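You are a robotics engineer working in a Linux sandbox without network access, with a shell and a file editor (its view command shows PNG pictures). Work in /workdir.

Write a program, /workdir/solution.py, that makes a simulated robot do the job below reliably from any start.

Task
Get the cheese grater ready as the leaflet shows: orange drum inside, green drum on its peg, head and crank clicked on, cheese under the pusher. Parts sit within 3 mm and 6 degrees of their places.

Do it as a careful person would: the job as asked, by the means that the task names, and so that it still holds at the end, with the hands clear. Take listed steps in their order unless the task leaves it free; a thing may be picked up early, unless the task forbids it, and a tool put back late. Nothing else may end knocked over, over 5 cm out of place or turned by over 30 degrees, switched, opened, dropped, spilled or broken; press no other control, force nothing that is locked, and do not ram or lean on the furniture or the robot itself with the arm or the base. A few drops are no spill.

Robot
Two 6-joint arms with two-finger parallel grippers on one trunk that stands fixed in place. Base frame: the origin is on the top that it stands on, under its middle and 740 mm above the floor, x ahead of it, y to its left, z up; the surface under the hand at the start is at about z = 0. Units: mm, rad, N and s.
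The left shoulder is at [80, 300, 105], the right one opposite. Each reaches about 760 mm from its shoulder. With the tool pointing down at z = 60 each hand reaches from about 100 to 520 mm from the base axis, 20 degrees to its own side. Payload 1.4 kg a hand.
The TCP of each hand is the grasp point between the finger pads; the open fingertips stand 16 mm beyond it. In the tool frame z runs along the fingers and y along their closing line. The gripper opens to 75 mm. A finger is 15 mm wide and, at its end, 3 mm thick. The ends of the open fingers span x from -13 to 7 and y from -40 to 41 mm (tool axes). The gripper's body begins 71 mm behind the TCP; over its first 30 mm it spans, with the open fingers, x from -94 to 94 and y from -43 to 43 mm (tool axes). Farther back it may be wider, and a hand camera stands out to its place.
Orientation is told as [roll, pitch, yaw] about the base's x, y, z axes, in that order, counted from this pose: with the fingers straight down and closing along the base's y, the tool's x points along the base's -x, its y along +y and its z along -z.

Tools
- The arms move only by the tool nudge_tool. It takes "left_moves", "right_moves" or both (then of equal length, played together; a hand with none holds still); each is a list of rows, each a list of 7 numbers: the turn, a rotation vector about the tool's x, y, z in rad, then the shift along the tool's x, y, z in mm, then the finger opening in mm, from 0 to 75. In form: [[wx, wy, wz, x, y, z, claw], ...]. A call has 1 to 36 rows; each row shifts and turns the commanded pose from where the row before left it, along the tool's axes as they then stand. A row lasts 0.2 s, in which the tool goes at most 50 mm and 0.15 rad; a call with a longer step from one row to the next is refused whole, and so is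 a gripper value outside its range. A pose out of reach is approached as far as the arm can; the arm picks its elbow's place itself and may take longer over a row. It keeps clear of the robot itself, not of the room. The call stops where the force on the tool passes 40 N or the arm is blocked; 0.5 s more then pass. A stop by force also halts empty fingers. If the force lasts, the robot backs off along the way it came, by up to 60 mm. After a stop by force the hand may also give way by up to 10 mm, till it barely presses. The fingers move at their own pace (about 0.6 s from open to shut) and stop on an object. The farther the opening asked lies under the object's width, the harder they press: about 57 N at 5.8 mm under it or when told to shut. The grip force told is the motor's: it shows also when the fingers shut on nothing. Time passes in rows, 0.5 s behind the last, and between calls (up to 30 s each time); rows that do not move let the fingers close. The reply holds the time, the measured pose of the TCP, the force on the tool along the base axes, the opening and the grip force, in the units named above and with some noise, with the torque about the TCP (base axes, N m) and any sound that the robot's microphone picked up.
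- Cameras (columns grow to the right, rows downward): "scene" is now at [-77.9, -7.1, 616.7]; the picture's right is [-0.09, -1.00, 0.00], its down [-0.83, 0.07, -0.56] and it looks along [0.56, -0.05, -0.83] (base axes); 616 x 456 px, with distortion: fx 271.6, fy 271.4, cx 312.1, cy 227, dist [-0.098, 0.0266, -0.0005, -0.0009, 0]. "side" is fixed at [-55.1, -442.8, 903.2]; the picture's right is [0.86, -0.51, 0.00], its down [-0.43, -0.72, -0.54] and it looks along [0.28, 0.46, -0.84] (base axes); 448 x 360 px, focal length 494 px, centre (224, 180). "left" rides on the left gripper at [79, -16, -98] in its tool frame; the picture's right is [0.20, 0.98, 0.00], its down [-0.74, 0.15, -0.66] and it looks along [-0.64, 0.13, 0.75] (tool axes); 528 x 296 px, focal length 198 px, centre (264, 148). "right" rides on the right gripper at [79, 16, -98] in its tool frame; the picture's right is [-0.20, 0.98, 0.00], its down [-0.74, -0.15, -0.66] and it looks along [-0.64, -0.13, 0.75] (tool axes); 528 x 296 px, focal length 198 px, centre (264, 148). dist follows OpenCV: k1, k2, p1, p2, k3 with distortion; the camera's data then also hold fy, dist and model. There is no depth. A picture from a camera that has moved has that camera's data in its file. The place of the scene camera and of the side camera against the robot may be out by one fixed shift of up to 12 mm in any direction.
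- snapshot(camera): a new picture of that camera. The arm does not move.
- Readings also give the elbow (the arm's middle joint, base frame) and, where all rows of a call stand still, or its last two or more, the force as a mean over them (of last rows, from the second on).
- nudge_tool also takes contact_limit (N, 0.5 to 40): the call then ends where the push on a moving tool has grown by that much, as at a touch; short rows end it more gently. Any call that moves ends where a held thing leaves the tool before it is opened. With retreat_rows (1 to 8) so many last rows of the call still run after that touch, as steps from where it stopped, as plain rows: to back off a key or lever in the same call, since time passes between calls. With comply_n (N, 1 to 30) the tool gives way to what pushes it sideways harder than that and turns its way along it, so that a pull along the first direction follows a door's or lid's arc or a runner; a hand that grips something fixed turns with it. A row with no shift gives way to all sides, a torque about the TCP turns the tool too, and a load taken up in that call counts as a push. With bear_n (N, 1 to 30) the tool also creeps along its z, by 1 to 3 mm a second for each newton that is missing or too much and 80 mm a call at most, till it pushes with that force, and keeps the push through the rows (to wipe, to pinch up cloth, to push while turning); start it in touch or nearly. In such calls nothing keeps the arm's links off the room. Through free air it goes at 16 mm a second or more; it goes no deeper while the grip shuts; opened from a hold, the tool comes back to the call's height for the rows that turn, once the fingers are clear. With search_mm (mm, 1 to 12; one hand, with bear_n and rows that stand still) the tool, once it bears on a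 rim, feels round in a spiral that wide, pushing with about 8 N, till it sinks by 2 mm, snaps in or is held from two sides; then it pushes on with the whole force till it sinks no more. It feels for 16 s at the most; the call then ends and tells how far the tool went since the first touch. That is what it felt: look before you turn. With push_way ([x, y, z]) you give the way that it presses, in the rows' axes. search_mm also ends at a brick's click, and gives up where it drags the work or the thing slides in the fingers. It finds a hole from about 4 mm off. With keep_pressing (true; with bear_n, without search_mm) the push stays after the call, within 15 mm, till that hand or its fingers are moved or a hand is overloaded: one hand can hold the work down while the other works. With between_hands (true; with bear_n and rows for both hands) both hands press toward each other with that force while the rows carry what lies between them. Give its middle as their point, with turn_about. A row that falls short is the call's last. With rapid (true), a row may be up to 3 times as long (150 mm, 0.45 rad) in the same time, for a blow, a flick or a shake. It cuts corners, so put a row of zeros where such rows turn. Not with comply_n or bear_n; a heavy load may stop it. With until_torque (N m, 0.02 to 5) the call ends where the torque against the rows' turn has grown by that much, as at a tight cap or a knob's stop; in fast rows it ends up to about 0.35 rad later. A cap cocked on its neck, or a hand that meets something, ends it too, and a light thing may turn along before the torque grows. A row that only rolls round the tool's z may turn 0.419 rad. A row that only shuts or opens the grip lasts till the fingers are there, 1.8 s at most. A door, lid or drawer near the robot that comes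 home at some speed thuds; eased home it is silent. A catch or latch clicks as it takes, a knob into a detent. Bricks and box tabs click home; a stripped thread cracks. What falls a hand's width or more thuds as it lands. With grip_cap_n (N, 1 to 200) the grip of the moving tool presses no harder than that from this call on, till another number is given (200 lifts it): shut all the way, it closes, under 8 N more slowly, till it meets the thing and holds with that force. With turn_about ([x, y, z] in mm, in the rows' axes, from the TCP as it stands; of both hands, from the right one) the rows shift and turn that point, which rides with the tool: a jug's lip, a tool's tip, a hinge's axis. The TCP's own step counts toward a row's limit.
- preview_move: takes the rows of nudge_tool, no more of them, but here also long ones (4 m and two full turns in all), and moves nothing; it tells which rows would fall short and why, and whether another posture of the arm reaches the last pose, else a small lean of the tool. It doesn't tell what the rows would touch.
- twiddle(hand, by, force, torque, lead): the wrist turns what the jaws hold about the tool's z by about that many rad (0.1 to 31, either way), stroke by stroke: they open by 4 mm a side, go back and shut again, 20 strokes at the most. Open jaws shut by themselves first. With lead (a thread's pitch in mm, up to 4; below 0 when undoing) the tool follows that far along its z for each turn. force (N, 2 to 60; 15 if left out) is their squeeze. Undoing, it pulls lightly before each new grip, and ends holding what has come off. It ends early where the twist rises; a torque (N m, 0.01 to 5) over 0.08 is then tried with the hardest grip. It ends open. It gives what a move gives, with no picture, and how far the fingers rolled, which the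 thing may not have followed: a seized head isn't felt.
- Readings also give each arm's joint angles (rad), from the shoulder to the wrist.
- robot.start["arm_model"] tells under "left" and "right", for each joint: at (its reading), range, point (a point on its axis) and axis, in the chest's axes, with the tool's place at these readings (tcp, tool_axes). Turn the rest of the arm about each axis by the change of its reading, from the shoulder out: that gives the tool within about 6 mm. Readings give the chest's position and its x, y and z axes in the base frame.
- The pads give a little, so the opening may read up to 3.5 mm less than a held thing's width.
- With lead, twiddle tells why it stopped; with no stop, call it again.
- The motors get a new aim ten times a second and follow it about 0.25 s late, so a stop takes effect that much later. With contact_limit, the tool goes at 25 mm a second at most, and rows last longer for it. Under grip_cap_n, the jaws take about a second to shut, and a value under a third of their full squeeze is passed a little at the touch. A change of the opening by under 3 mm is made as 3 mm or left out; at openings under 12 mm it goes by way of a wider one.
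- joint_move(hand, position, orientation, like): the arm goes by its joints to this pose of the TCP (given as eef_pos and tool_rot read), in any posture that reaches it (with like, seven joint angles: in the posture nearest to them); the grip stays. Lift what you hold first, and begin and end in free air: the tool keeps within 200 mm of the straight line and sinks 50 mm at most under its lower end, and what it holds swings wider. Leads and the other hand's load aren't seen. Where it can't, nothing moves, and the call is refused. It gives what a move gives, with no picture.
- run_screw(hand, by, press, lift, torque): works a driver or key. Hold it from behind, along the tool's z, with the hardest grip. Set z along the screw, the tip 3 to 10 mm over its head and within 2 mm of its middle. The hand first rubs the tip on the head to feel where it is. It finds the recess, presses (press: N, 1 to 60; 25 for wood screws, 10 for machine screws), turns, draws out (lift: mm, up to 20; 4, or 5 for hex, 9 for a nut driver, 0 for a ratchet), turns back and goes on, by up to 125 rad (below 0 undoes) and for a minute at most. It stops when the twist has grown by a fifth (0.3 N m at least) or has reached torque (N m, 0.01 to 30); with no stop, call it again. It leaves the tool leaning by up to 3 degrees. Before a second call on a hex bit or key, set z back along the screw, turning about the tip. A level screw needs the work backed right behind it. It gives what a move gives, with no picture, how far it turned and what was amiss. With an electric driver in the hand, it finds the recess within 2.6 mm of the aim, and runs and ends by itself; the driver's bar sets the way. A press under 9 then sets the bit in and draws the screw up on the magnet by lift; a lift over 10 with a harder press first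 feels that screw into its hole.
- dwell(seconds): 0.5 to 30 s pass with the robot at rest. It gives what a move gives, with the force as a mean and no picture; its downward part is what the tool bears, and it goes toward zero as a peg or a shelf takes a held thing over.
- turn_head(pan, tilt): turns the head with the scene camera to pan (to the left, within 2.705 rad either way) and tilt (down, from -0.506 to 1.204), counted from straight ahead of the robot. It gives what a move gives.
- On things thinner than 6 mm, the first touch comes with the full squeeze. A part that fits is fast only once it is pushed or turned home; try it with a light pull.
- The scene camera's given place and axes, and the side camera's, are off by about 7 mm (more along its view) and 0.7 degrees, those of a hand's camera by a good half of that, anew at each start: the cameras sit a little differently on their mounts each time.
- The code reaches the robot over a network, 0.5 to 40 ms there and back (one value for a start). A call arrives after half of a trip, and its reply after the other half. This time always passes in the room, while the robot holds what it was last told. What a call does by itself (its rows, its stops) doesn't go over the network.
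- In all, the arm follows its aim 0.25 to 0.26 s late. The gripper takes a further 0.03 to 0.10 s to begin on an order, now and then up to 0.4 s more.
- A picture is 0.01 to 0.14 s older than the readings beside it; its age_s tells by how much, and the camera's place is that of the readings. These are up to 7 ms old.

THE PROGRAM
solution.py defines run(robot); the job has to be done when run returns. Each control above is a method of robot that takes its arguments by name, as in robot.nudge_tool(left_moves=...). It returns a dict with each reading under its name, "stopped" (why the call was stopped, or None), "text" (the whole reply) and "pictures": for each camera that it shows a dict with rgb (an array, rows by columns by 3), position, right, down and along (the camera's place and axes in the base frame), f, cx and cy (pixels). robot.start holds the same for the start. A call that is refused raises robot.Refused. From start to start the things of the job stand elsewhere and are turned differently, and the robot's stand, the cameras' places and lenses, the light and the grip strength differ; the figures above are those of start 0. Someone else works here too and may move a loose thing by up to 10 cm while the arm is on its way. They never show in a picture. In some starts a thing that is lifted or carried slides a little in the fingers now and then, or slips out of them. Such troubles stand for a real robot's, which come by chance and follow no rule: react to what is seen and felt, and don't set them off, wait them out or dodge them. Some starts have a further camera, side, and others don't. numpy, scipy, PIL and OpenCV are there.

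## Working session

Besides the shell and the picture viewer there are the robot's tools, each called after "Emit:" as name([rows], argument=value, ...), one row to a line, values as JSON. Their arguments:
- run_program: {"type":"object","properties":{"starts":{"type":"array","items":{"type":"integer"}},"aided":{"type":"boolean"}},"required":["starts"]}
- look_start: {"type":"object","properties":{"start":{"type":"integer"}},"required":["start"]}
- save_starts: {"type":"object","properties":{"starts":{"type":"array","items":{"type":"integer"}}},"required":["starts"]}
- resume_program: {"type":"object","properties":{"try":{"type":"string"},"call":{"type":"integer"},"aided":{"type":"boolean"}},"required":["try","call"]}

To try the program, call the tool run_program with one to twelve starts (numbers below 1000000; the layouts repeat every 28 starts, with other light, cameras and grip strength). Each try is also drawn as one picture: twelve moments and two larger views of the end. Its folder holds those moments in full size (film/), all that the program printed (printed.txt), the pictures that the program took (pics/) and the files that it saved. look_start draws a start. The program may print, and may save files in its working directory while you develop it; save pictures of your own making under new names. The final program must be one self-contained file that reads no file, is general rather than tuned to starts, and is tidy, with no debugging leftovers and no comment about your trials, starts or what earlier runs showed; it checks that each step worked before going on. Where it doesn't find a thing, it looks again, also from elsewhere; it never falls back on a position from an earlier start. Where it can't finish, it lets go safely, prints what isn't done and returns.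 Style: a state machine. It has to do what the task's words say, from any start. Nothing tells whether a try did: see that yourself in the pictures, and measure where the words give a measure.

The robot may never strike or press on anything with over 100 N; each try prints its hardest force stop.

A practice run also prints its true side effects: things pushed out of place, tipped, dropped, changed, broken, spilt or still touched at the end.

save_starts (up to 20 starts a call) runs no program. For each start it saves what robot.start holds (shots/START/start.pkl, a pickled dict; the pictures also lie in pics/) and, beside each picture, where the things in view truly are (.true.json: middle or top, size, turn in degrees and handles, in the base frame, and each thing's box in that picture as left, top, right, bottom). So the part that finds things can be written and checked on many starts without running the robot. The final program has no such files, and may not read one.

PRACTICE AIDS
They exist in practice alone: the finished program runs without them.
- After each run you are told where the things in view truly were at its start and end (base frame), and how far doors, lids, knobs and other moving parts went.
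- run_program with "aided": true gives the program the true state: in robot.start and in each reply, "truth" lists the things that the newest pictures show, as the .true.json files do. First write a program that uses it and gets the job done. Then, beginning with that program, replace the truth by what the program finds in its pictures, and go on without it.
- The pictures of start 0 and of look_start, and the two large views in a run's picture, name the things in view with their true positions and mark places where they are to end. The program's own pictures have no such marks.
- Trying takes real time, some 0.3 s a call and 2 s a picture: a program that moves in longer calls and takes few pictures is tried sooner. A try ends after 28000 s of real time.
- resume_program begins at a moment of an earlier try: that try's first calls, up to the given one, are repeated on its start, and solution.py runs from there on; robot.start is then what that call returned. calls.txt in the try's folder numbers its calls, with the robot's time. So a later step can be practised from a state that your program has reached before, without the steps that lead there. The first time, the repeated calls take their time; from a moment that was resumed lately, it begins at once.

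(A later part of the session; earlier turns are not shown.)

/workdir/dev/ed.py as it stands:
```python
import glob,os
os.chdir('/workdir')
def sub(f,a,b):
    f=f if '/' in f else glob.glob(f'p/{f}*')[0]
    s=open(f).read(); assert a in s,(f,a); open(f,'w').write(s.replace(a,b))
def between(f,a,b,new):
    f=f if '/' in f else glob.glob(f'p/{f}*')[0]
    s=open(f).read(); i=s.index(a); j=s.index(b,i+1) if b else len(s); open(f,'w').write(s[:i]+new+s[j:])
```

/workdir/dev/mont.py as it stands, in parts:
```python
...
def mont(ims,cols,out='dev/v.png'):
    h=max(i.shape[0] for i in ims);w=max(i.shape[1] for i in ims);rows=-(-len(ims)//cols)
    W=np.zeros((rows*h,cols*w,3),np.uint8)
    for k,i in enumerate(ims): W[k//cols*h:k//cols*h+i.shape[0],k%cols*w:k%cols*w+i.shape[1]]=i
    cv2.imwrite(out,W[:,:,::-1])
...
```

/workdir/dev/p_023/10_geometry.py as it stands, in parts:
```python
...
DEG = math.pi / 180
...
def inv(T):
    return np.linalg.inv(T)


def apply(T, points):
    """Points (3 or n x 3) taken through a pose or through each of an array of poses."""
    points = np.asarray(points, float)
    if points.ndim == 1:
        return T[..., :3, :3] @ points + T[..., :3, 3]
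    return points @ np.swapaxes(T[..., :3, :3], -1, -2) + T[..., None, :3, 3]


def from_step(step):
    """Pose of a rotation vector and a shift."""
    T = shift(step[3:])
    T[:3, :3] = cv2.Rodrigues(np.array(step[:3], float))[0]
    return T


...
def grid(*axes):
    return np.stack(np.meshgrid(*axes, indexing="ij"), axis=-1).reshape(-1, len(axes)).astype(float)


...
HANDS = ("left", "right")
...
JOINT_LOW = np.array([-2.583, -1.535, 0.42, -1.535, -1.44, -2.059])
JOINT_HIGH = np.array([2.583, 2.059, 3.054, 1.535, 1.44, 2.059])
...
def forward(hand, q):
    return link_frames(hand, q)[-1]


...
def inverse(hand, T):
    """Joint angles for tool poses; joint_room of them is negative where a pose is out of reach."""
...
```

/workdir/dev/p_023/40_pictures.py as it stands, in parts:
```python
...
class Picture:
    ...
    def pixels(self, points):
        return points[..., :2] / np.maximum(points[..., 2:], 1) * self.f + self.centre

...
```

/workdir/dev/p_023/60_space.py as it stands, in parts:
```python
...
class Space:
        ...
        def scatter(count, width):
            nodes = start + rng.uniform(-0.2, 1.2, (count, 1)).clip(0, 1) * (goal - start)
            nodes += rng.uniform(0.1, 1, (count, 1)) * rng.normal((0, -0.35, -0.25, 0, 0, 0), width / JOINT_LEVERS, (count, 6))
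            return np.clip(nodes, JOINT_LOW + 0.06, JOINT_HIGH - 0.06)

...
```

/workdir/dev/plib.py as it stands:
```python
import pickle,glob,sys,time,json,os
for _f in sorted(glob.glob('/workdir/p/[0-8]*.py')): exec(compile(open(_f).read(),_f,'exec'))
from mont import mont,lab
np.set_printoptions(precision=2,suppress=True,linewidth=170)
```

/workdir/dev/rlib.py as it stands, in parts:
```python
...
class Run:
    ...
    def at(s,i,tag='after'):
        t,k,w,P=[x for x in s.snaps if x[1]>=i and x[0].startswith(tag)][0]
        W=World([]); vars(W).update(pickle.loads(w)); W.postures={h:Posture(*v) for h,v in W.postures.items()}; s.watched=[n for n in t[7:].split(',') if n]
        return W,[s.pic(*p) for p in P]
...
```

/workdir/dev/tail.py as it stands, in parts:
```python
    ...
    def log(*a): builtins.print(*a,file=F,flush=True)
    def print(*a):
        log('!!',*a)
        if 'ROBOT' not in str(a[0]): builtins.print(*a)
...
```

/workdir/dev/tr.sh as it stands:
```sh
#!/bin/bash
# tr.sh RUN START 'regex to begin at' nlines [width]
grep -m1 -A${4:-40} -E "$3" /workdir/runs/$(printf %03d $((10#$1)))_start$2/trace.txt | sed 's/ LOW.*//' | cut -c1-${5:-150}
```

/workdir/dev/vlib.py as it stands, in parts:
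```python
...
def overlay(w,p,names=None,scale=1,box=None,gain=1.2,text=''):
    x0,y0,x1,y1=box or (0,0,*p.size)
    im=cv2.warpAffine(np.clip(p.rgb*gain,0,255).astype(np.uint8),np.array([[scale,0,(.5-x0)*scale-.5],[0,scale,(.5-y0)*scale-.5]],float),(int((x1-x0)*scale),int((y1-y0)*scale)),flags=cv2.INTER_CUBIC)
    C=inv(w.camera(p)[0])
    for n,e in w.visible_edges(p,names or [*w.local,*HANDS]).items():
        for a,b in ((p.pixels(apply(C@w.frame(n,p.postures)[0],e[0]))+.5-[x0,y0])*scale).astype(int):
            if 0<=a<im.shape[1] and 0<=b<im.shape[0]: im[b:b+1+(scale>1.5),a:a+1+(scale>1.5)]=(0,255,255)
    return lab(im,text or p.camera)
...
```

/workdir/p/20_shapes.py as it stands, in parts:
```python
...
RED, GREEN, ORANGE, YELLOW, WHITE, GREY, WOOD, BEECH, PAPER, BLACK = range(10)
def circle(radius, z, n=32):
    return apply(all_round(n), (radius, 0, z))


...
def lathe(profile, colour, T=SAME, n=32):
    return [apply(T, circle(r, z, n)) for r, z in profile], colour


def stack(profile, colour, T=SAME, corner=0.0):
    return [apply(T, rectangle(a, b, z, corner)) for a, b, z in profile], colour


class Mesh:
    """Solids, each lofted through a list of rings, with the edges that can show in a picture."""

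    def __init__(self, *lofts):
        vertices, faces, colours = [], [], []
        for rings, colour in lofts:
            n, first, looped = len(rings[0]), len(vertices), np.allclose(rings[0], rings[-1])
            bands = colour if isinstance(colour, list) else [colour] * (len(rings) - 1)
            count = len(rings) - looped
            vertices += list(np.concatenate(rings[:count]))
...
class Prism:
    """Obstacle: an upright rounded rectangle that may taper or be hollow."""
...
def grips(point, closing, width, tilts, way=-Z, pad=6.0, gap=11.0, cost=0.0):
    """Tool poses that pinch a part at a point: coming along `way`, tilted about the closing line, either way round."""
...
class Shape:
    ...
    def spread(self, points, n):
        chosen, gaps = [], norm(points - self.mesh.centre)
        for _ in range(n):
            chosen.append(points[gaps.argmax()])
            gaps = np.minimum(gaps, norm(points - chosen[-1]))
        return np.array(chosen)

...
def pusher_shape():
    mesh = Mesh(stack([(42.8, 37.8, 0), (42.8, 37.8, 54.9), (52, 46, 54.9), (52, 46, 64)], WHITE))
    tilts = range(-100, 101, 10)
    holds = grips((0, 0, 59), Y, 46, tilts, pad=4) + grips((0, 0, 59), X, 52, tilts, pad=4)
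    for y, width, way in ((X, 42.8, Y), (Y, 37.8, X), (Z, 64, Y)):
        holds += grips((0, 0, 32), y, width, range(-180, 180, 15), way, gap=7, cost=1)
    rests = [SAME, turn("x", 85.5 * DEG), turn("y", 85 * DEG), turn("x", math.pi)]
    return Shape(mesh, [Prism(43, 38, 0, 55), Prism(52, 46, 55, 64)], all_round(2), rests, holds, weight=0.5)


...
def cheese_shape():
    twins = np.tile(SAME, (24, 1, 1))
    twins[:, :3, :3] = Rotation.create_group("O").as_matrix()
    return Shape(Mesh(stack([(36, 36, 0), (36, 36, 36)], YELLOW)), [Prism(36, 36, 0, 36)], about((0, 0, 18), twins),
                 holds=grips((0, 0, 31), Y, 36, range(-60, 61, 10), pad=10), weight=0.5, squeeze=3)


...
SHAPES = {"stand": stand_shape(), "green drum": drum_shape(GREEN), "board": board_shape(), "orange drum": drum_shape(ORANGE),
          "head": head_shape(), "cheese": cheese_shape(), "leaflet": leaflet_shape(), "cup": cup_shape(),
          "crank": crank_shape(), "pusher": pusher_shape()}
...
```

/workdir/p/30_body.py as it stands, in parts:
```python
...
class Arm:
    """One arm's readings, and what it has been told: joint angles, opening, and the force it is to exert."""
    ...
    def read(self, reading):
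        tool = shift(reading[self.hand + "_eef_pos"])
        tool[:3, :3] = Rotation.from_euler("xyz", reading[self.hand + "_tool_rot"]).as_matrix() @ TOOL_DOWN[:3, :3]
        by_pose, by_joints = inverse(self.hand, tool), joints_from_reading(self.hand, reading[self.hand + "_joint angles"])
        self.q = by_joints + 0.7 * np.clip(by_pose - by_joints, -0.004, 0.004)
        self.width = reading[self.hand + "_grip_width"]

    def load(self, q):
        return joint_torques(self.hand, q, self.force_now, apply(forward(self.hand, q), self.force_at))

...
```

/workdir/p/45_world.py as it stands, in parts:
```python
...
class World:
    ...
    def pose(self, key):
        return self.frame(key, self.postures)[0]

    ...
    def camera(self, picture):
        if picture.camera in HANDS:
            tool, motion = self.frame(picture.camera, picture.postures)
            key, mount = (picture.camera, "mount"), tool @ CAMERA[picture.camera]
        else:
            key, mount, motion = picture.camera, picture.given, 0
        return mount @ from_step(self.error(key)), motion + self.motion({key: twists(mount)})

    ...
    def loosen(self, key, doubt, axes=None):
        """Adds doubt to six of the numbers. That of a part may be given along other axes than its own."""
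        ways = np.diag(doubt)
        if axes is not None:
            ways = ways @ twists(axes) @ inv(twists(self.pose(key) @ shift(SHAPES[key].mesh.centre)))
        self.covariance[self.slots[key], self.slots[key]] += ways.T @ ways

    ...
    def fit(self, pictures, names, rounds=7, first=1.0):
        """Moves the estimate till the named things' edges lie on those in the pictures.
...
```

View /workdir/dev/v.png

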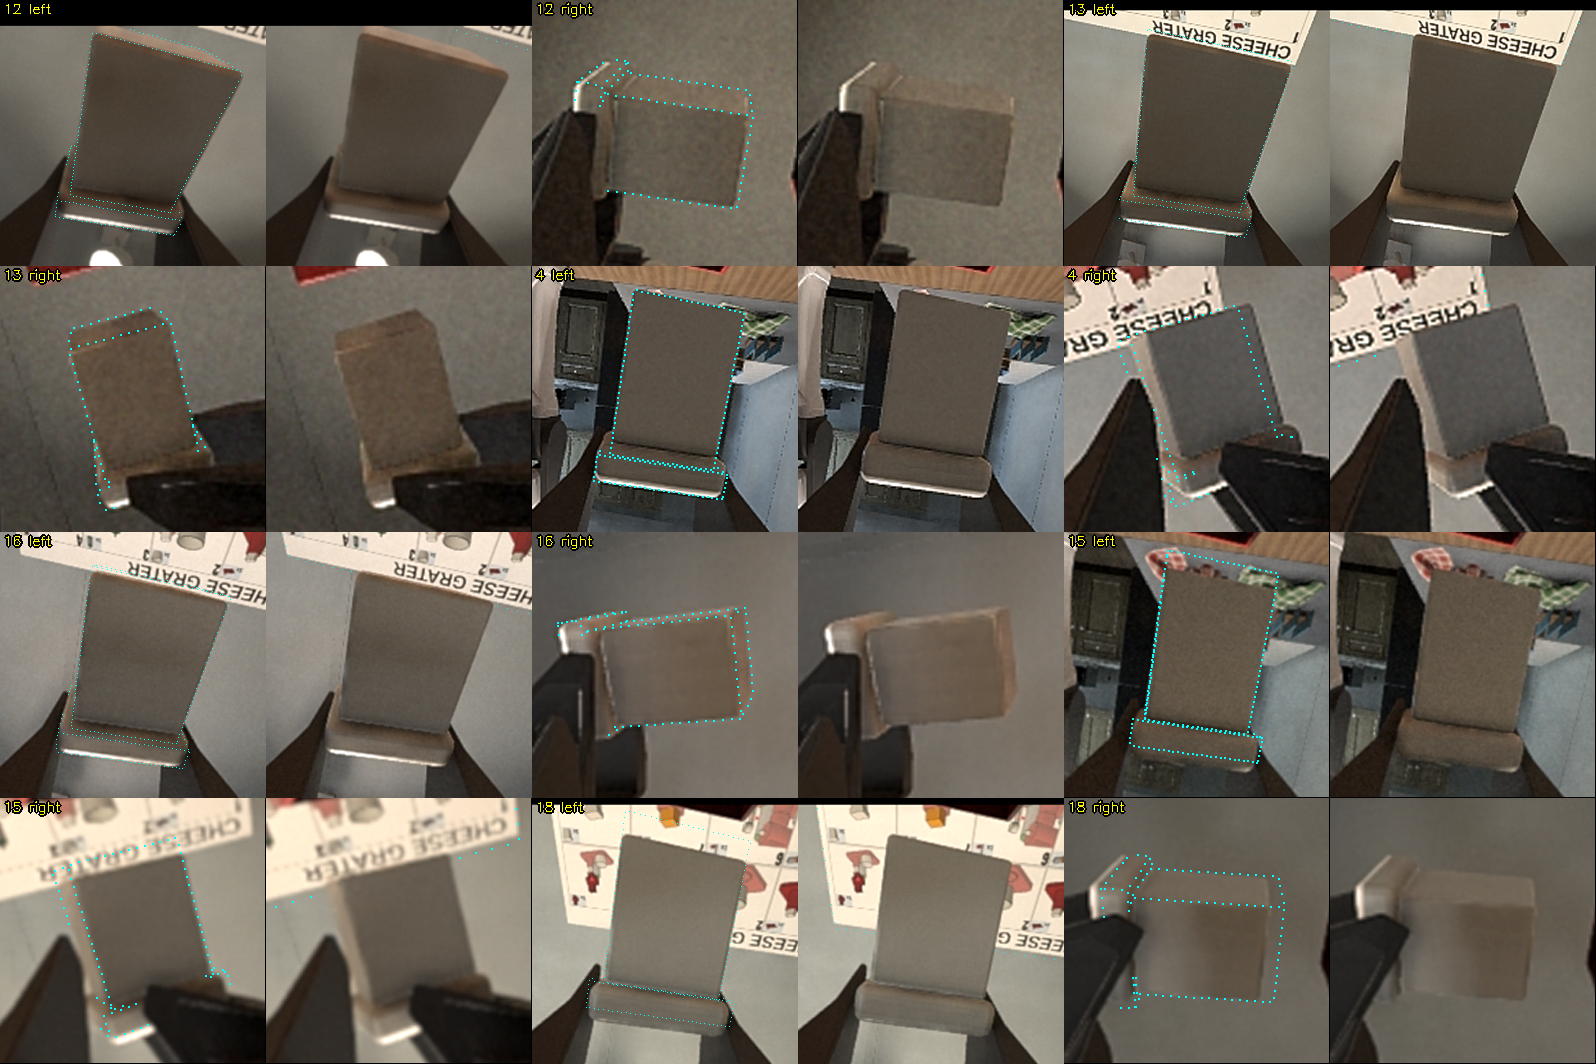

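```bash
cd /workdir/dev; export OMP_NUM_THREADS=1; cat > e1.py <<'E'
from ed import *
sub('20','''class Mesh:
''','''def block(length, width, low, high, radius, colour):
    """A box with rounded edges."""
    insets, rises = np.array([2, 0.6, 0]) * radius, np.array([0, 0.3, 1]) * radius
    profile = zip(np.r_[insets, insets[::-1]], np.r_[low + rises, high - rises[::-1]])
    return stack([(length - inset, width - inset, z) for inset, z in profile], colour, corner=radius)


class Mesh:
''')
sub('20','Mesh(stack([(36, 36, 0), (36, 36, 36)], YELLOW))','Mesh(block(36, 36, 0, 36, 2, YELLOW))')
E
python3 e1.py; cat > tune.py <<'E'
"""tune.py: coordinate search of a part's mesh for the share of edges found"""
from rlib import *
import re
def collect(n,runs,per=5):
    D=[]
    for run,s in runs:
        R=Run(run,s); L=open(R.dir+'/trace.txt').read(); I=[int(i) for i,c in re.findall(r'\[(\d+)\] '+n+r' \S+/(\d+)',L) if 80<int(c)<600]
        for i in I[::max(1,len(I)//per)][:per]:
            w,P=R.at(i)
            if len(P)<3: D.append((w,P))
    return D
def score(n,D,keep=False):
    S=[]
    for w0,P in D:
        w=deepcopy(w0); w.loosen(n,spread(2*DEG,2)); S.append(w.fit(P,[n],7)[1][n].share)
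        if keep: w0.errors=w.errors.copy(); w0.accepted=w.errors.copy()
    return np.mean(S),np.sort(S)[:4]
def search(n,D,make,p,steps,rounds=2):
    SHAPES[n].mesh=make(*p); score(n,D,True); best=score(n,D,True)[0]; print('first',best,flush=True)
    for r in range(rounds):
        for k,st in enumerate(steps):
            for d in (st,-st) if st else ():
                moved=False
                while True:
                    q=list(p); q[k]+=d/(1+r); SHAPES[n].mesh=make(*q); v=score(n,D)[0]
                    if v<=best+.001: break
                    best,p,moved=v,q,True
                if moved: break
        SHAPES[n].mesh=make(*p); print(np.array(p),score(n,D,True),flush=True); best=score(n,D)[0]
RUNS=[(25,s) for s in (4,6,7,10,11,12,13,14,15,16,18)]
E
cat > t.py <<'E'
from tune import *
n='pusher'; D=collect(n,RUNS); print(len(D),'old',score(n,D),flush=True)
search(n,D,lambda a,b,r,A,B,h,R,lo:Mesh(block(a,b,lo,60,r,WHITE),block(A,B,h,64,R,WHITE)),[43,38,1.5,52,46,55,3,0],[.6,.6,.7,.6,.6,.8,.7,.6])
E
time python3 t.py
```

```text
49 old (np.float64(0.6456141019791349), array([0.49, 0.49, 0.55, 0.55]))
first 0.7670272234106419
[43.6 37.4  1.5 52.  46.  51.   3.   0.6] (np.float64(0.8290230369868576), array([0.49, 0.69, 0.7 , 0.7 ]))
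[43.3  37.7   1.5  52.   46.   50.6   3.35  0.6 ] (np.float64(0.8379567112064181), array([0.5 , 0.7 , 0.7 , 0.73]))
real	0m59.239s
user	0m58.943s
sys	0m0.272s
```

```bash
cd /workdir/dev; export OMP_NUM_THREADS=1; cat > e1.py <<'E'
from ed import *
sub('20','mesh = Mesh(stack([(42.8, 37.8, 0), (42.8, 37.8, 54.9), (52, 46, 54.9), (52, 46, 64)], WHITE))','mesh = Mesh(block(43.2, 37.8, 0.3, 60, 1.5, WHITE), block(52, 46, 51, 64, 3.3, WHITE))')
sub('20','[Prism(43, 38, 0, 55), Prism(52, 46, 55, 64)]','[Prism(43, 38, 0, 53), Prism(52, 46, 53, 64)]')
sub('20','grips((0, 0, 59), Y, 46, tilts, pad=4) + grips((0, 0, 59), X, 52, tilts, pad=4)','grips((0, 0, 58), Y, 46, tilts, pad=4) + grips((0, 0, 58), X, 52, tilts, pad=4)')
E
python3 e1.py; cat > t.py <<'E'
from tune import *
ims=[]
for n in ('green drum','head','crank','stand'):
    D=collect(n,[(25,12),(25,4)],3)
    for w,P in (D[0],D[2],D[4]):
        p=P[-1]; c=apply(inv(w.camera(p)[0])@w.pose(n),SHAPES[n].mesh.centre); u=p.pixels(c); r=SHAPES[n].mesh.radius*.95*p.f/c[2]
        ims.append(overlay(w,p,[n],133/r,(*(u-r),*(u+r)),text=' ',gain=1.5)); ims.append(overlay(w,p,['leaflet'],133/r,(*(u-r),*(u+r)),text=' ',gain=1.5))
mont(ims,6,'v.png')
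E
python3 t.py
```

```text
(no output)
```

View /workdir/dev/v.png

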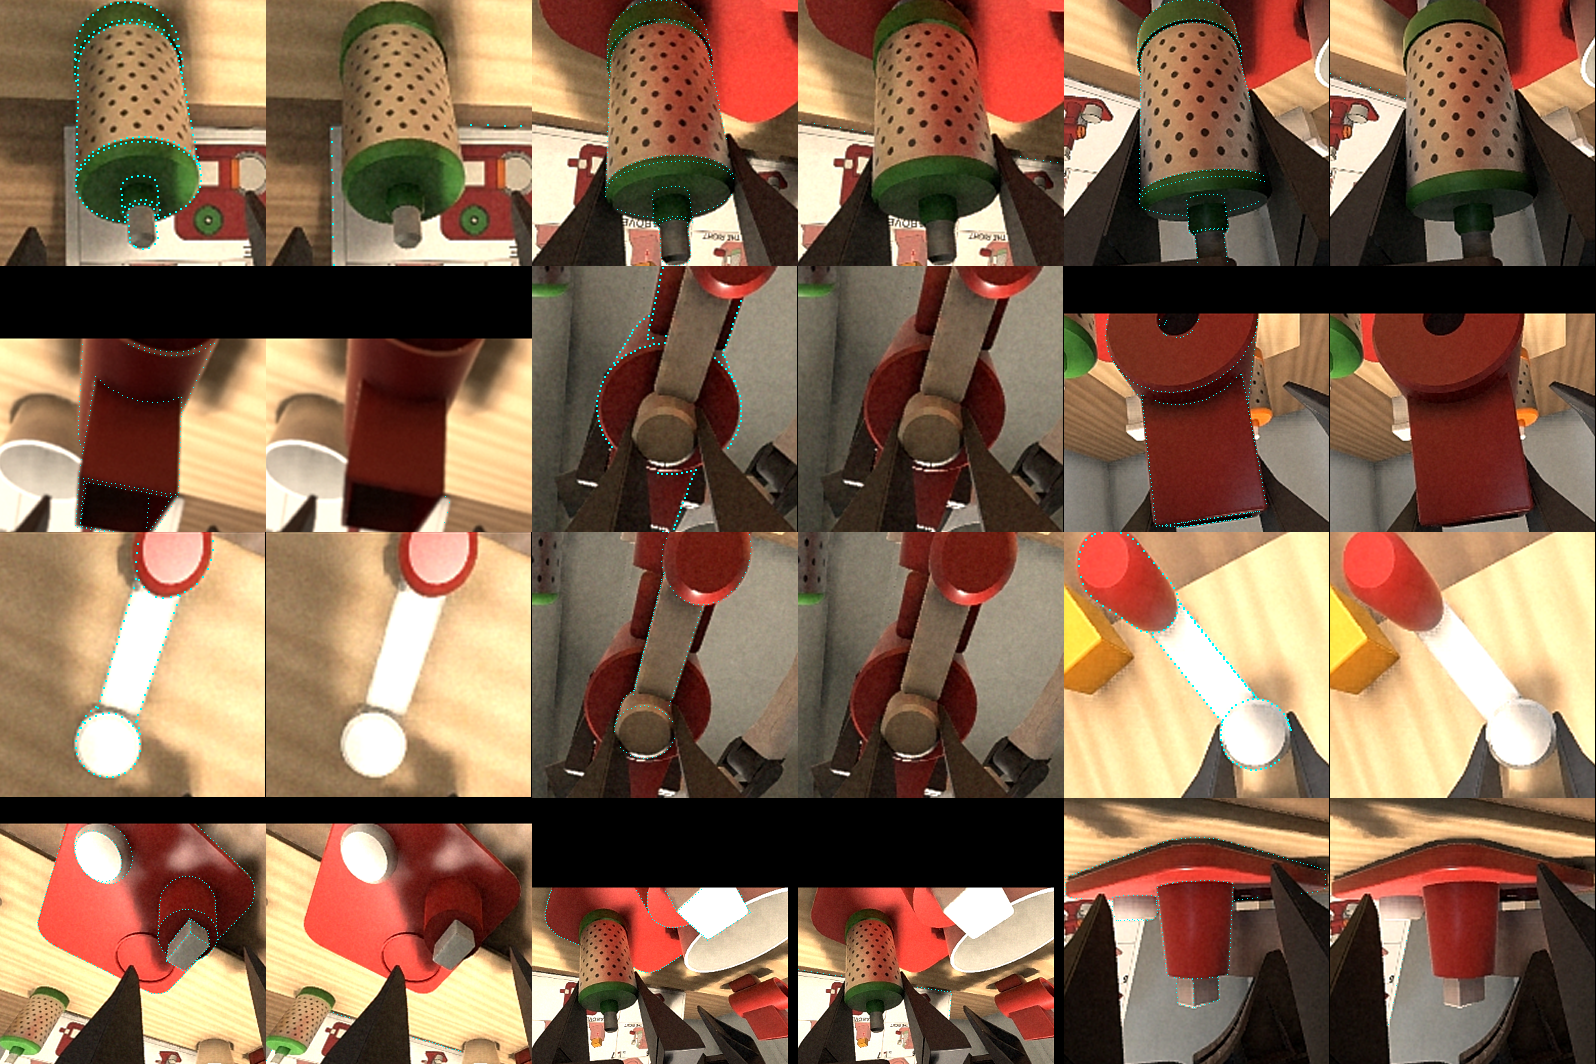

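```bash
cd /workdir/dev; export OMP_NUM_THREADS=1; cat > t.py <<'E'
from tune import *
n=sys.argv[1]; colour=GREEN if n[0]=='g' else ORANGE; D=collect(n,RUNS,4); print(len(D),'old',score(n,D),flush=True)
def make(ri,zi,R,z1,r,z2,r2,z3,rh,z4,rs,ch):
    return Mesh(lathe([(ri,zi),(ri,z1),(ri,0),(R,0),(R,z1),(r,z1),(r,z2),(r2,z3-ch),(r2-ch,z3),(rh,z3),(rh,z4)],[GREY]+[colour]*4+[GREY]+[colour]*4),lathe([(rs,z4+.05),(rs,119.6),(rs-1.4,121)],WHITE,n=12))
search(n,D,make,[23.4,85,29,15.5,27.2,89.5,27.3,94,7.8,105.5,5.7,1.5],[.5,2,.3,.6,.3,.7,.3,.7,.4,.7,.3,.6])
E
python3 t.py 'green drum' > t.out & python3 t.py 'orange drum'; wait; cat t.out
```

```text
44 old (np.float64(0.7184655596640221), array([0.62, 0.62, 0.64, 0.65]))
first 0.7322877961986077
[ 23.9  85.   29.   15.5  27.5  88.8  27.3  94.    7.8 104.8   5.7   1.5] (np.float64(0.7455016813182904), array([0.58, 0.66, 0.66, 0.67]))
[ 23.9   85.    29.    15.5   27.5   88.8   27.15  94.     7.8  104.8    5.55   1.2 ] (np.float64(0.751540180101223), array([0.6 , 0.67, 0.67, 0.69]))
44 old (np.float64(0.6915232266230009), array([0.58, 0.59, 0.61, 0.63]))
first 0.7349521096038804
[ 23.9  85.   29.3  15.5  27.2  89.5  27.9  95.4   7.4 105.5   5.7   3.3] (np.float64(0.7831348659098128), array([0.69, 0.7 , 0.7 , 0.71]))
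[ 24.15  85.    29.15  15.5   27.2   89.5   27.9   95.4    7.4  105.5    5.7    3.3 ] (np.float64(0.7839850704629755), array([0.67, 0.7 , 0.71, 0.71]))
```

```bash
cd /workdir/dev; ./tr.sh 25 16 'TAKE.*crank.*True' 210 135 | grep -v ' head \| ft ' | sed -E 's/ err\(.*//' | head -75
```

```text
TAKE [291] t=453 cpu=65 crank right seated=True cost 2.5 w26 at(-3.2 -1.8 19.7) z(-0.1 -0.3 -1.0)->(0.4 0.8 -0.3) (227.4 -379.8 20.6)->
  [294] crank 0.81/102
  [296] crank 0.82/127
  [298] crank 0.86/131
  [299] claw right 0 -> 24.8 force 49.4
  [301] crank 0.86/113
FIT [301] t=473 cpu=65
  [303] orange drum 0.87/177 aside(0.2 -0.0 -0.2) out -0.0 ang 0.9 TRUE(-0.7 0.5 -0.7)
  [305] orange drum 0.71/252 aside(0.0 -0.0 -0.0) out -0.1 ang 0.8 TRUE(-0.7 0.5 -0.7)
  [307] orange drum 0.75/258 aside(-0.0 0.0 -0.0) out -0.1 ang 0.8 TRUE(-0.7 0.5 -0.7)
  [309] orange drum 0.73/257 aside(-0.1 0.0 0.0) out -0.2 ang 0.8 TRUE(-0.7 0.5 -0.7)
  [311] claw left 0 -> 55.6 force 49.7
  [314] crank 0.83/110 aside(2.3 -0.6 2.2) out 40.9 ang 0.6 TRUE(-8.0 -38.9 -1.1)
    line up
  [317] crank 0.86/114 aside(1.4 -0.3 -0.0) out 31.5 ang 0.2 TRUE(-6.0 -28.9 -3.1)
  [320] crank 0.83/115 aside(0.3 -0.1 -0.9) out 25.2 ang 0.3 TRUE(-6.0 -22.9 -4.1)
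  [323] crank 0.83/117 aside(1.5 -0.3 -4.0) out 13.2 ang 1.3 TRUE(-2.0 -11.9 -6.1)
  [326] crank 0.85/117 aside(2.2 -0.4 -3.9) out 5.8 ang 2.1 TRUE(-1.2 -4.6 -6.1)
  [330] crank 0.82/115 aside(2.1 -0.4 -4.6) out 4.3 ang 0.8 TRUE(-1.2 -2.6 -6.1)
  [333] crank 0.84/115 aside(2.2 -0.4 -4.5) out 2.2 ang 1.3 TRUE(-0.2 -0.6 -6.1)
  [337] crank 0.84/116 aside(1.6 -0.3 -4.2) out 0.6 ang 0.8 TRUE(-0.2 -0.6 -6.1)
  [340] crank 0.85/116 aside(2.1 -0.4 -4.8) out 0.6 ang 1.2 TRUE(-0.2 0.4 -6.1)
    push 2.5
  [344] crank 0.84/116 aside(1.7 -0.3 -4.7) out -0.3 ang 0.8 TRUE(0.8 1.4 -7.1)
    push 6.0
  [348] crank 0.84/116 aside(1.6 -0.3 -4.9) out -1.2 ang 0.8 TRUE(0.8 2.4 -7.1)
    push 10.9
  [352] crank 0.84/116 aside(1.2 -0.2 -5.1) out -1.3 ang 1.1 TRUE(0.8 3.4 -7.1)
    push 17.8
  [356] crank 0.85/115 aside(1.2 -0.2 -6.0) out -1.5 ang 0.6 TRUE(1.8 4.4 -8.1)
    line up
  [360] crank 0.84/114 aside(-0.1 0.1 -5.2) out 26.1 ang 1.3 TRUE(-5.2 -22.6 -7.1)
  [363] crank 0.79/113 aside(1.0 -0.2 -2.2) out 26.5 ang 0.4 TRUE(-4.2 -22.6 -4.1)
  [366] crank 0.82/114 aside(0.9 -0.2 0.9) out 23.2 ang 0.5 TRUE(-3.2 -19.6 -1.1)
  [369] crank 0.81/115 aside(-0.0 0.0 0.0) out 22.2 ang 0.5 TRUE(-4.2 -18.6 -2.1)
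  [372] crank 0.81/115 aside(2.3 -0.5 -2.0) out 10.6 ang 1.2 TRUE(-0.2 -6.6 -4.1)
  [375] crank 0.75/115 aside(8.2 -1.7 -11.0) out 5.4 ang 3.1 TRUE(5.8 -3.6 -12.1)
    line up
  [379] crank 0.80/115 aside(0.6 -0.1 -0.7) out 27.1 ang 0.4 TRUE(-5.2 -21.6 -2.1)
  [382] crank 0.83/115 aside(1.8 -0.4 -1.1) out 25.9 ang 0.1 TRUE(-3.2 -21.6 -2.1)
  [385] crank 0.83/115 aside(1.2 -0.3 0.6) out 23.0 ang 0.3 TRUE(-3.2 -18.6 -1.1)
  [388] crank 0.82/114 aside(0.7 -0.2 -0.4) out 23.2 ang 0.2 TRUE(-4.2 -18.6 -1.1)
  [391] crank 0.85/114 aside(-0.5 0.1 -5.1) out 10.6 ang 1.3 TRUE(-3.2 -6.6 -6.1)
  [394] crank 0.81/114 aside(3.7 -0.8 -12.3) out 5.4 ang 3.1 TRUE(0.8 -2.6 -13.1)
    line up
  [398] crank 0.81/113 aside(-0.2 0.1 -0.8) out 27.4 ang 0.8 TRUE(-6.2 -21.6 -2.1)
  [401] crank 0.82/113 aside(1.5 -0.3 0.7) out 25.3 ang 0.4 TRUE(-4.2 -20.6 -0.1)
  [404] crank 0.82/113 aside(1.1 -0.2 0.5) out 22.2 ang 0.3 TRUE(-3.2 -17.6 -0.1)
  [407] crank 0.83/113 aside(1.1 -0.3 -1.0) out 21.8 ang 0.4 TRUE(-3.2 -17.6 -2.1)
  [410] crank 0.84/113 aside(-0.6 0.1 -1.8) out 22.8 ang 0.4 TRUE(-5.2 -17.6 -3.1)
  [413] crank 0.84/113 aside(1.4 -0.3 -5.2) out 9.7 ang 1.3 TRUE(-1.2 -5.6 -6.1)
  [416] crank 0.77/113 aside(6.5 -1.4 -12.6) out 5.4 ang 2.5 TRUE(3.8 -2.6 -13.1)
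!! fit: the crank does not go home
RECOVER [417] t=608 cpu=82
  [420] claw left 62 -> 61.5 force 0.2
  [421] claw left 75 -> 74.5 force 0.0
SET_ASIDE [423] t=616 cpu=82
  [425] crank 0.83/114
  [427] crank 0.87/112
RELEASE [428] t=626 cpu=83
  [430] claw right 30 -> 29.8 force 0.1
  [431] claw right 48 -> 47.8 force 0.0
  [434] crank 0.84/121
CHOOSE [434] t=632 cpu=83
TAKE [434] t=632 cpu=84 orange drum left seated=True cost 1.4 w58 at(-6.3 0.0 -1.9) z(0.0 -0.7 -0.8)->(0.0 -0.6 -0.8) (319.9 -7.4 157.1
  [437] orange drum 0.88/179 aside(-0.8 0.2 0.7) out 11.1 ang 1.5 TRUE(2.3 11.5 -1.7)
  [439] orange drum 0.74/248 aside(-0.6 0.1 0.9) out 11.0 ang 1.6 TRUE(2.3 11.5 -1.7)
  [441] orange drum 0.72/254 aside(-0.5 0.1 0.8) out 11.0 ang 1.6 TRUE(2.3 11.5 -1.7)
  [442] claw left 0 -> 55.4 force 50.0
  [444] orange drum 0.71/263 aside(0.9 -0.2 1.2) out 119.7 ang 1.7 TRUE(27.3 115.5 0.3)
FIT [444] t=645 cpu=85
  [448] orange drum 0.67/411 aside(-1.4 0.3 -0.4) out 124.3 ang 1.1 TRUE(25.3 120.5 0.3)
    line up
  [451] orange drum 0.70/368 aside(-0.1 0.0 0.2) out 88.4 ang 0.2 TRUE(18.3 85.5 0.3)
  [454] orange drum 0.71/364 aside(0.5 -0.1 1.2) out 84.8 ang 0.2 TRUE(18.3 82.5 1.3)
```

```bash
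cd /workdir/dev; export OMP_NUM_THREADS=1; cat > t.py <<'E'
from rlib import *
R=Run(25,16); np.set_printoptions(precision=3)
print(JOINT_LOW,JOINT_HIGH)
h='right'; tr=[t for t in pickle.load(open(R.dir+'/trims.pkl','rb')) if t[1]==h]
aims={t[0]:t for t in tr}; T=None
for i in range(305,396):
    n,a,r=R.log[i]
    if h+'_moves' in a:
        if T is not None:
            for row in a[h+'_moves']: T=T@from_step(np.array(row[:6]))
        if i in aims: T=forward(h,aims[i][6])
        if T is None: continue
        q=Arm(h,r).q; print(i,len(a[h+'_moves']),q,'aim-q',((inverse(h,T)-q)*1000).round().astype(int),'trim',(aims[i][7]*1000).round().astype(int) if i in aims else '',r[h+'_ft_force'],r[h+'_eef_pos'])
E
python3 t.py; RAW=1.6 python3 rlib.py 25 16 323 375
```

```text
[-2.583 -1.535  0.42  -1.535 -1.44  -2.059] [2.583 2.059 3.054 1.535 1.44  2.059]
312 29 [-0.072 -0.727  2.587  0.459  1.131  1.122] aim-q [-16  -5   9  13  27  21] trim [0 0 0 0 0 0] [1.9, -1.8, 0.4] [285.0, -182.2, 153.1]
315 6 [-0.005 -0.723  2.601  0.386  1.084  1.054] aim-q [ 12 -12  16 -22 -13 -12] trim [-7  3  1 16  9 16] [0.7, -1.9, 0.0] [286.5, -172.0, 150.6]
318 5 [ 0.034 -0.726  2.616  0.334  1.055  1.006] aim-q [  6  -9  10 -10  -8   1] trim [2 0 5 2 0 3] [1.6, -0.8, 1.0] [287.2, -165.9, 149.5]
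321 8 [ 0.108 -0.702  2.622  0.258  0.988  0.937] aim-q [  6  -5  17 -26  -3  -7] trim  [-1.0, -2.0, 1.9] [291.3, -154.8, 146.6]
324 8 [ 0.158 -0.697  2.627  0.21   0.93   0.878] aim-q [ 21   4  19 -52   1  -4] trim  [-3.4, -7.2, 1.8] [293.8, -148.2, 145.8]
327 6 [ 0.148 -0.681  2.628  0.2    0.953  0.89 ] aim-q [ 10  11  22 -44  15  14] trim  [-3.1, -4.7, 3.9] [294.8, -148.0, 144.5]
328 35 [ 0.149 -0.683  2.633  0.19   0.956  0.892] aim-q [  5   7   3 -14   9   6] trim  [-5.1, -2.9, 0.9] [294.9, -147.5, 144.5]
331 6 [ 0.166 -0.677  2.634  0.175  0.937  0.87 ] aim-q [ 18  19  19 -45  -8   3] trim  [-6.5, -9.4, 3.6] [295.7, -144.8, 144.0]
334 5 [ 0.166 -0.675  2.632  0.176  0.939  0.878] aim-q [ 12  21  16 -36   2  14] trim  [-5.6, -7.9, 4.9] [295.8, -144.6, 144.0]
335 35 [ 0.168 -0.67   2.629  0.176  0.943  0.88 ] aim-q [  4  11   6 -15   7   7] trim  [-5.5, -5.5, 1.3] [296.0, -143.7, 144.7]
338 4 [ 0.171 -0.666  2.628  0.173  0.938  0.872] aim-q [ 16   8  17 -30 -13   6] trim  [-4.6, -8.0, 3.4] [296.6, -143.3, 143.9]
341 5 [ 0.171 -0.663  2.628  0.173  0.942  0.881] aim-q [ 20  17  13 -45   7  14] trim  [-6.7, -7.1, 3.0] [296.6, -142.9, 143.9]
342 35 [ 0.174 -0.66   2.624  0.176  0.942  0.881] aim-q [ 12   9   3 -28  21   8] trim  [-5.0, -7.7, 1.4] [296.4, -142.2, 144.3]
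345 4 [ 0.176 -0.663  2.625  0.174  0.941  0.881] aim-q [ 25   5  10 -62  38   8] trim  [-5.0, -11.2, 1.6] [296.2, -141.9, 144.7]
346 35 [ 0.175 -0.654  2.622  0.173  0.947  0.886] aim-q [ 20   4  -1 -41  47   3] trim  [-5.9, -9.6, 0.8] [296.7, -141.2, 144.2]
349 4 [ 0.177 -0.66   2.622  0.173  0.947  0.887] aim-q [ 39  -2   6 -85  70   1] trim  [-6.1, -16.8, 2.3] [296.3, -140.8, 146.1]
350 35 [ 0.181 -0.652  2.615  0.183  0.945  0.887] aim-q [ 30   4  -1 -75  88   3] trim  [-7.0, -14.6, 1.6] [296.3, -140.3, 145.1]
353 5 [ 0.188 -0.657  2.61   0.192  0.936  0.894] aim-q [  56   -5    0 -125  127   10] trim  [-4.4, -22.9, 2.2] [295.9, -139.6, 146.5]
354 35 [ 0.195 -0.652  2.61   0.194  0.922  0.897] aim-q [  42    3  -13 -111  157    0] trim  [-8.7, -19.2, 0.4] [296.2, -139.2, 144.1]
357 11 [ 0.189 -0.635  2.595  0.217  0.919  0.901] aim-q [  3  -4  10 -13  14   3] trim  [-2.2, -1.8, -0.5] [297.9, -141.0, 142.6]
358 9 [ 0.048 -0.665  2.555  0.422  1.032  1.07 ] aim-q [-18 -20  -8  20  27  21] trim [ 2  1  4  4 -1  5] [0.7, 2.0, -1.6] [290.2, -165.9, 147.3]
361 4 [ 0.055 -0.678  2.553  0.419  1.019  1.062] aim-q [ -4 -18   2 -16   4  -1] trim [-8 -5  3 10  9 11] [0.6, -1.0, -0.4] [290.3, -165.7, 150.1]
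364 4 [ 0.071 -0.682  2.554  0.397  1.01   1.044] aim-q [ -1 -18  15 -13  -2  -6] trim [-8 -7  4  3 10  7] [0.2, -1.3, 0.0] [291.1, -162.5, 152.8]
367 4 [ 0.077 -0.686  2.56   0.39   1.007  1.037] aim-q [  2 -15  11 -13 -11  -9] trim [-6 -7  6  2  7  3] [1.4, -2.3, 0.9] [290.2, -161.5, 152.0]
370 7 [ 0.156 -0.668  2.569  0.301  0.929  0.947] aim-q [-1 -6 12 -7 -1  3] trim  [-0.1, -1.4, 1.7] [295.1, -149.6, 149.4]
373 7 [ 0.207 -0.645  2.584  0.242  0.843  0.898] aim-q [ 13  -2  10 -34  28   2] trim  [-1.2, -7.4, 2.0] [301.5, -145.7, 140.7]
376 2 [ 0.207 -0.621  2.582  0.242  0.84   0.901] aim-q [ -2 -14  11 -12   0  -5] trim  [0.2, -1.8, 0.9] [303.1, -146.2, 135.1]
377 8 [ 0.064 -0.697  2.56   0.405  1.     1.041] aim-q [-10 -12 -11  22  19  22] trim [-4 -6  5  2  0 -1] [-1.1, 1.9, -3.0] [290.1, -165.5, 151.7]
380 4 [ 0.077 -0.694  2.558  0.4    0.987  1.039] aim-q [ -1 -13 -10  -5  -1   4] trim [-5 -3  1 10  5  9] [-1.0, -1.3, -1.4] [290.7, -163.9, 151.4]
383 4 [ 0.092 -0.695  2.557  0.387  0.979  1.026] aim-q [  0 -11  -3   0  -4   4] trim [-5 -3  1 10  6  9] [0.3, -1.0, -0.5] [290.9, -161.1, 152.9]
386 2 [ 0.094 -0.695  2.558  0.391  0.976  1.028] aim-q [  6 -10   6  -8  -8  -5] trim [-5 -2  1 13  4  9] [0.1, -1.7, 0.8] [290.5, -161.3, 151.8]
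389 7 [ 0.17  -0.671  2.565  0.328  0.913  0.96 ] aim-q [  1  -3  10 -19  -4  -5] trim  [0.4, -0.9, -0.7] [292.2, -149.0, 147.1]
392 8 [ 0.216 -0.649  2.573  0.282  0.842  0.913] aim-q [ 21  -4  24 -60  10 -13] trim  [-2.5, -5.9, 2.1] [296.8, -144.6, 140.1]
395 2 [ 0.216 -0.625  2.573  0.288  0.835  0.914] aim-q [  1  -9   6 -11   3   1] trim  [-0.4, -0.2, -1.1] [297.6, -145.7, 133.0]
```

View /workdir/dev/v.png

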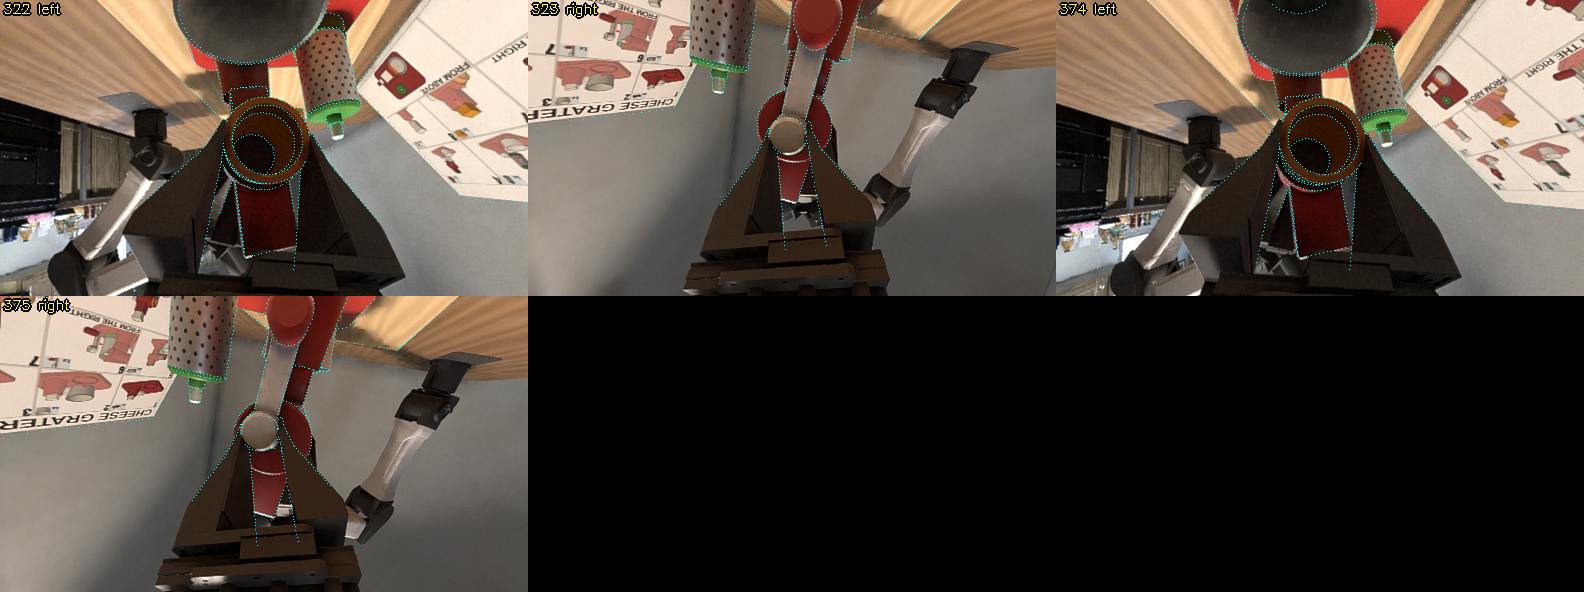

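```bash
cd /workdir/dev; export OMP_NUM_THREADS=1; cat > fric.py <<'E'
from plib import *
from scipy.optimize import least_squares
np.set_printoptions(precision=1)
D=[]
for d in sorted(glob.glob('/workdir/runs/02[35]_start*')):
    T=pickle.load(open(d+'/trims.pkl','rb'))
    for h in HANDS:
        L=[t for t in T if t[1]==h]
        for p,a,b in zip(L,L[1:],L[2:]):
            if b[2]=='glide' and b[0]-a[0]<=4 and abs(b[4]-a[4]).max()<.35 and abs(b[8]).max()<1:
                D.append(dict(run=d[-12:]+h,lag=(b[6]-b[4])*1e3,lag0=(a[6]-a[4])*1e3,dq=(b[4]-a[4])*1e3,way=b[5],way0=a[5],tau=b[9]-b[8],tau0=a[9]-a[8],err=(b[3]-b[4])*1e3,first=a[2]=='travel',dq0=(a[4]-p[4])*1e3,want=(b[3]-a[4])*1e3))
pickle.dump(D,open('/tmp/fr.pkl','wb'))
G=lambda k:np.array([d[k] for d in D]); print(len(D)); runs=G('run')
import matplotlib; matplotlib.use('Agg'); import matplotlib.pyplot as plt
f,ax=plt.subplots(2,6,figsize=(18,7))
for j in range(6):
    m=abs(G('dq')[:,j])>5
    ax[0,j].scatter(G('tau')[m,j],G('lag')[m,j],c=np.where(G('dq')[m,j]>0,'r','b'),s=4); ax[0,j].set_ylim(-40,40); ax[0,j].grid()
    m&=(np.sign(G('dq')[:,j])==-G('way0')[:,j])&(G('dq0')[:,j]*G('way0')[:,j]>5)
    ax[1,j].scatter(abs(G('tau')[m,j]),((G('lag')-G('lag0'))*np.sign(G('dq')))[m,j]/2,c=np.where(G('first')[m],'g','k'),s=5); ax[1,j].set_ylim(-5,25); ax[1,j].grid()
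plt.tight_layout(); plt.savefig('v.png',dpi=85)
E
python3 fric.py
```

```text
1104Traceback (most recent call last):
  File "/workdir/dev/fric.py", line 14, in <module>
    import matplotlib; matplotlib.use('Agg'); import matplotlib.pyplot as plt
    ^^^^^^^^^^^^^^^^^
ModuleNotFoundError: No module named 'matplotlib'
```

```bash
cd /workdir/dev; export OMP_NUM_THREADS=1; cat > plot.py <<'E'
import numpy as np,cv2
def scatter(x,y,c,ylim,step,title='',size=(260,300)):
    im=np.full((size[1],size[0],3),255,np.uint8); lo,hi=min(x.min(),0),max(x.max(),1e-3)
    V=lambda y:int((ylim[1]-y)/(ylim[1]-ylim[0])*size[1])
    for g in np.arange(ylim[0],ylim[1],step): cv2.line(im,(0,V(g)),(size[0],V(g)),(0,0,0) if g==0 else (200,200,200))
    cv2.line(im,(0,0),(0,size[1]),(0,0,0))
    for a,b,k in zip(x,y,c): cv2.circle(im,(int(5+(a-lo)/(hi-lo)*(size[0]-10)),V(b)),1,(255,0,0) if k else (0,0,255),-1)
    cv2.putText(im,f'{title} x {lo:.2f}..{hi:.2f}',(4,12),0,.45,(0,0,0)); return im
E
sed -i '/^import matplotlib/,$d' fric.py; cat >> fric.py <<'E'
from plot import scatter
A,B=[],[]
for j in range(6):
    m=abs(G('dq')[:,j])>5; x=G('tau')[:,j] if j else np.random.rand(len(D))
    A.append(scatter(x[m],G('lag')[m,j],G('dq')[m,j]>0,(-40,40),10,f'j{j+1}'))
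    m&=(np.sign(G('dq')[:,j])==-G('way0')[:,j])&(G('dq0')[:,j]*G('way0')[:,j]>5)
    B.append(scatter(abs(x[m]),((G('lag')-G('lag0'))*np.sign(G('dq')))[m,j]/2,G('first')[m],(-5,25),5))
mont(A+B,6,'v.png')
E
python3 fric.py
```

```text
1104
```

View /workdir/dev/v.png

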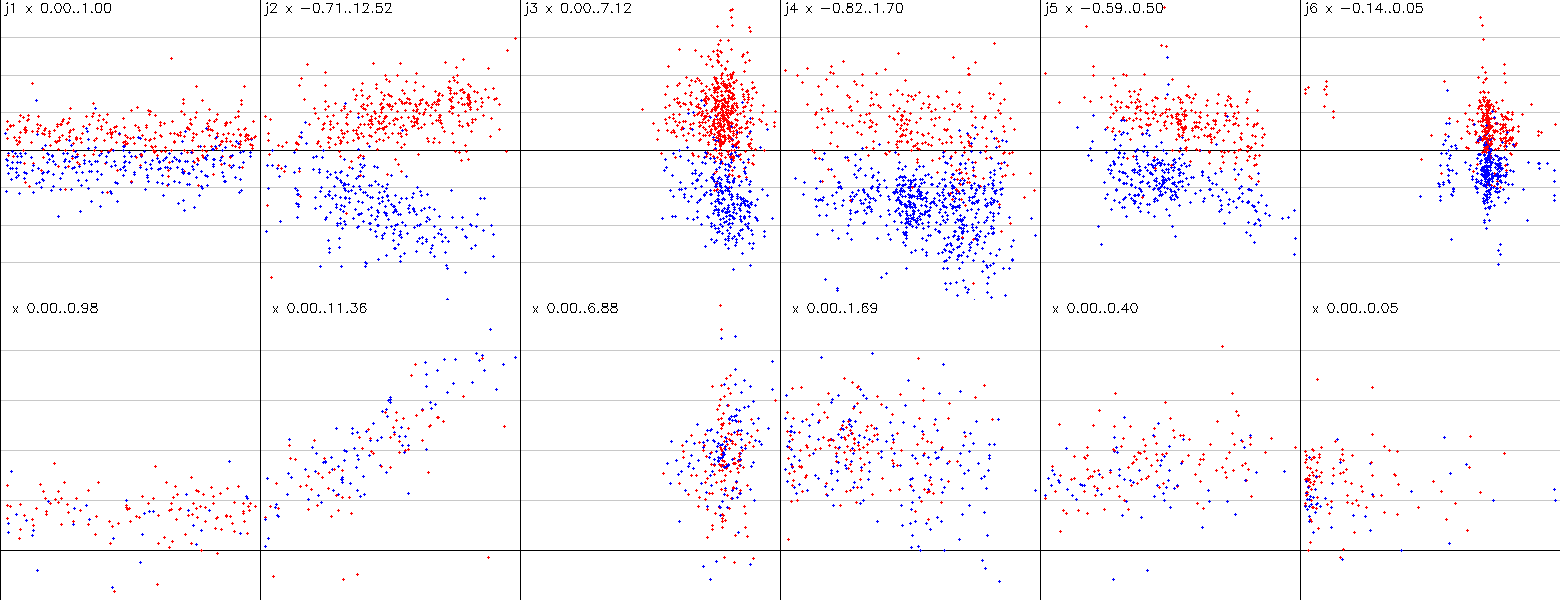

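```bash
cd /workdir/dev; export OMP_NUM_THREADS=1; cat > t.py <<'E'
from plib import *
from scipy.optimize import least_squares
np.set_printoptions(precision=2)
D=pickle.load(open('/tmp/fr.pkl','rb')); G=lambda k:np.array([d[k] for d in D]); runs=G('run'); U,ri=np.unique(runs,return_inverse=True)
for j in range(6):
    m=abs(G('dq')[:,j])>5; s=np.sign(G('dq')[m,j]); t=G('tau')[m,j]; y=G('lag')[m,j]
    A=np.c_[s,s*abs(t),t,np.ones(m.sum())]
    r=least_squares(lambda p:A@p-y,np.zeros(4),loss='soft_l1',f_scale=3)
    B=np.c_[A[:,:3],np.eye(len(U))[ri[m]]]; r2=least_squares(lambda p:B@p-y,np.zeros(B.shape[1]),loss='soft_l1',f_scale=3)
    fr=A[:,:2]@r2.x[:2]; C=np.c_[t,np.eye(len(U))[ri[m]]*fr[:,None],np.eye(len(U))[ri[m]]]; r3=least_squares(lambda p:C@p-y,np.zeros(C.shape[1]),loss='soft_l1',f_scale=3)
    mad=lambda r:round(1.48*np.median(abs(r.fun)),1)
    print(j+1,r.x,mad(r),r2.x[:3],mad(r2),'per-run scale sd',r3.x[1:len(U)+1].std().round(2),mad(r3))
    dq=abs(G('dq')[m,j]); print('   by step size',[(lo,round(float(np.median((-r2.fun*s)[(dq>lo)&(dq<hi)])),1)) for lo,hi in ((5,10),(10,20),(20,40),(40,80),(80,400))])
E
python3 t.py 2>&1 | grep -v Warn
```

```text
1 [ 3.92 -0.    0.   -0.19] 4.0 [  3.8  -48.63  21.98] 3.4 per-run scale sd 0.4 3.2
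   by step size [(5, -0.1), (10, -0.3), (20, 1.0), (40, 0.1), (80, 0.2)]
2 [ 4.82  1.29 -0.3  -2.1 ] 5.3 [ 4.4   1.33 -0.32] 4.7 per-run scale sd 0.1 4.3
   by step size [(5, -0.6), (10, -0.0), (20, 0.9), (40, -0.4), (80, 0.3)]
3 [ 1.45  1.64 -2.09 10.1 ] 7.1 [ 4.6   0.98 -2.09] 5.8 per-run scale sd 0.13 5.5
   by step size [(5, -1.6), (10, -1.7), (20, 0.3), (40, 0.2), (80, 0.8)]
4 [10.51 -0.55 -5.31 -2.11] 7.3 [10.9  -1.4  -6.35] 6.6 per-run scale sd 0.18 6.2
   by step size [(5, -0.7), (10, 0.3), (20, -2.2), (40, 1.6), (80, -0.3)]
5 [  7.84   4.04 -15.11  -0.59] 4.8 [  7.27   6.53 -12.89] 4.4 per-run scale sd 0.25 3.9
   by step size [(5, -0.3), (10, -0.8), (20, 0.9), (40, 3.1), (80, 0.5)]
6 [  5.95  16.08 -46.2    0.12] 4.8 [  5.58  36.65 -25.74] 4.5 per-run scale sd 0.33 4.3
   by step size [(5, -0.8), (10, -0.3), (20, 0.8), (40, 1.2), (80, 0.5)]
```

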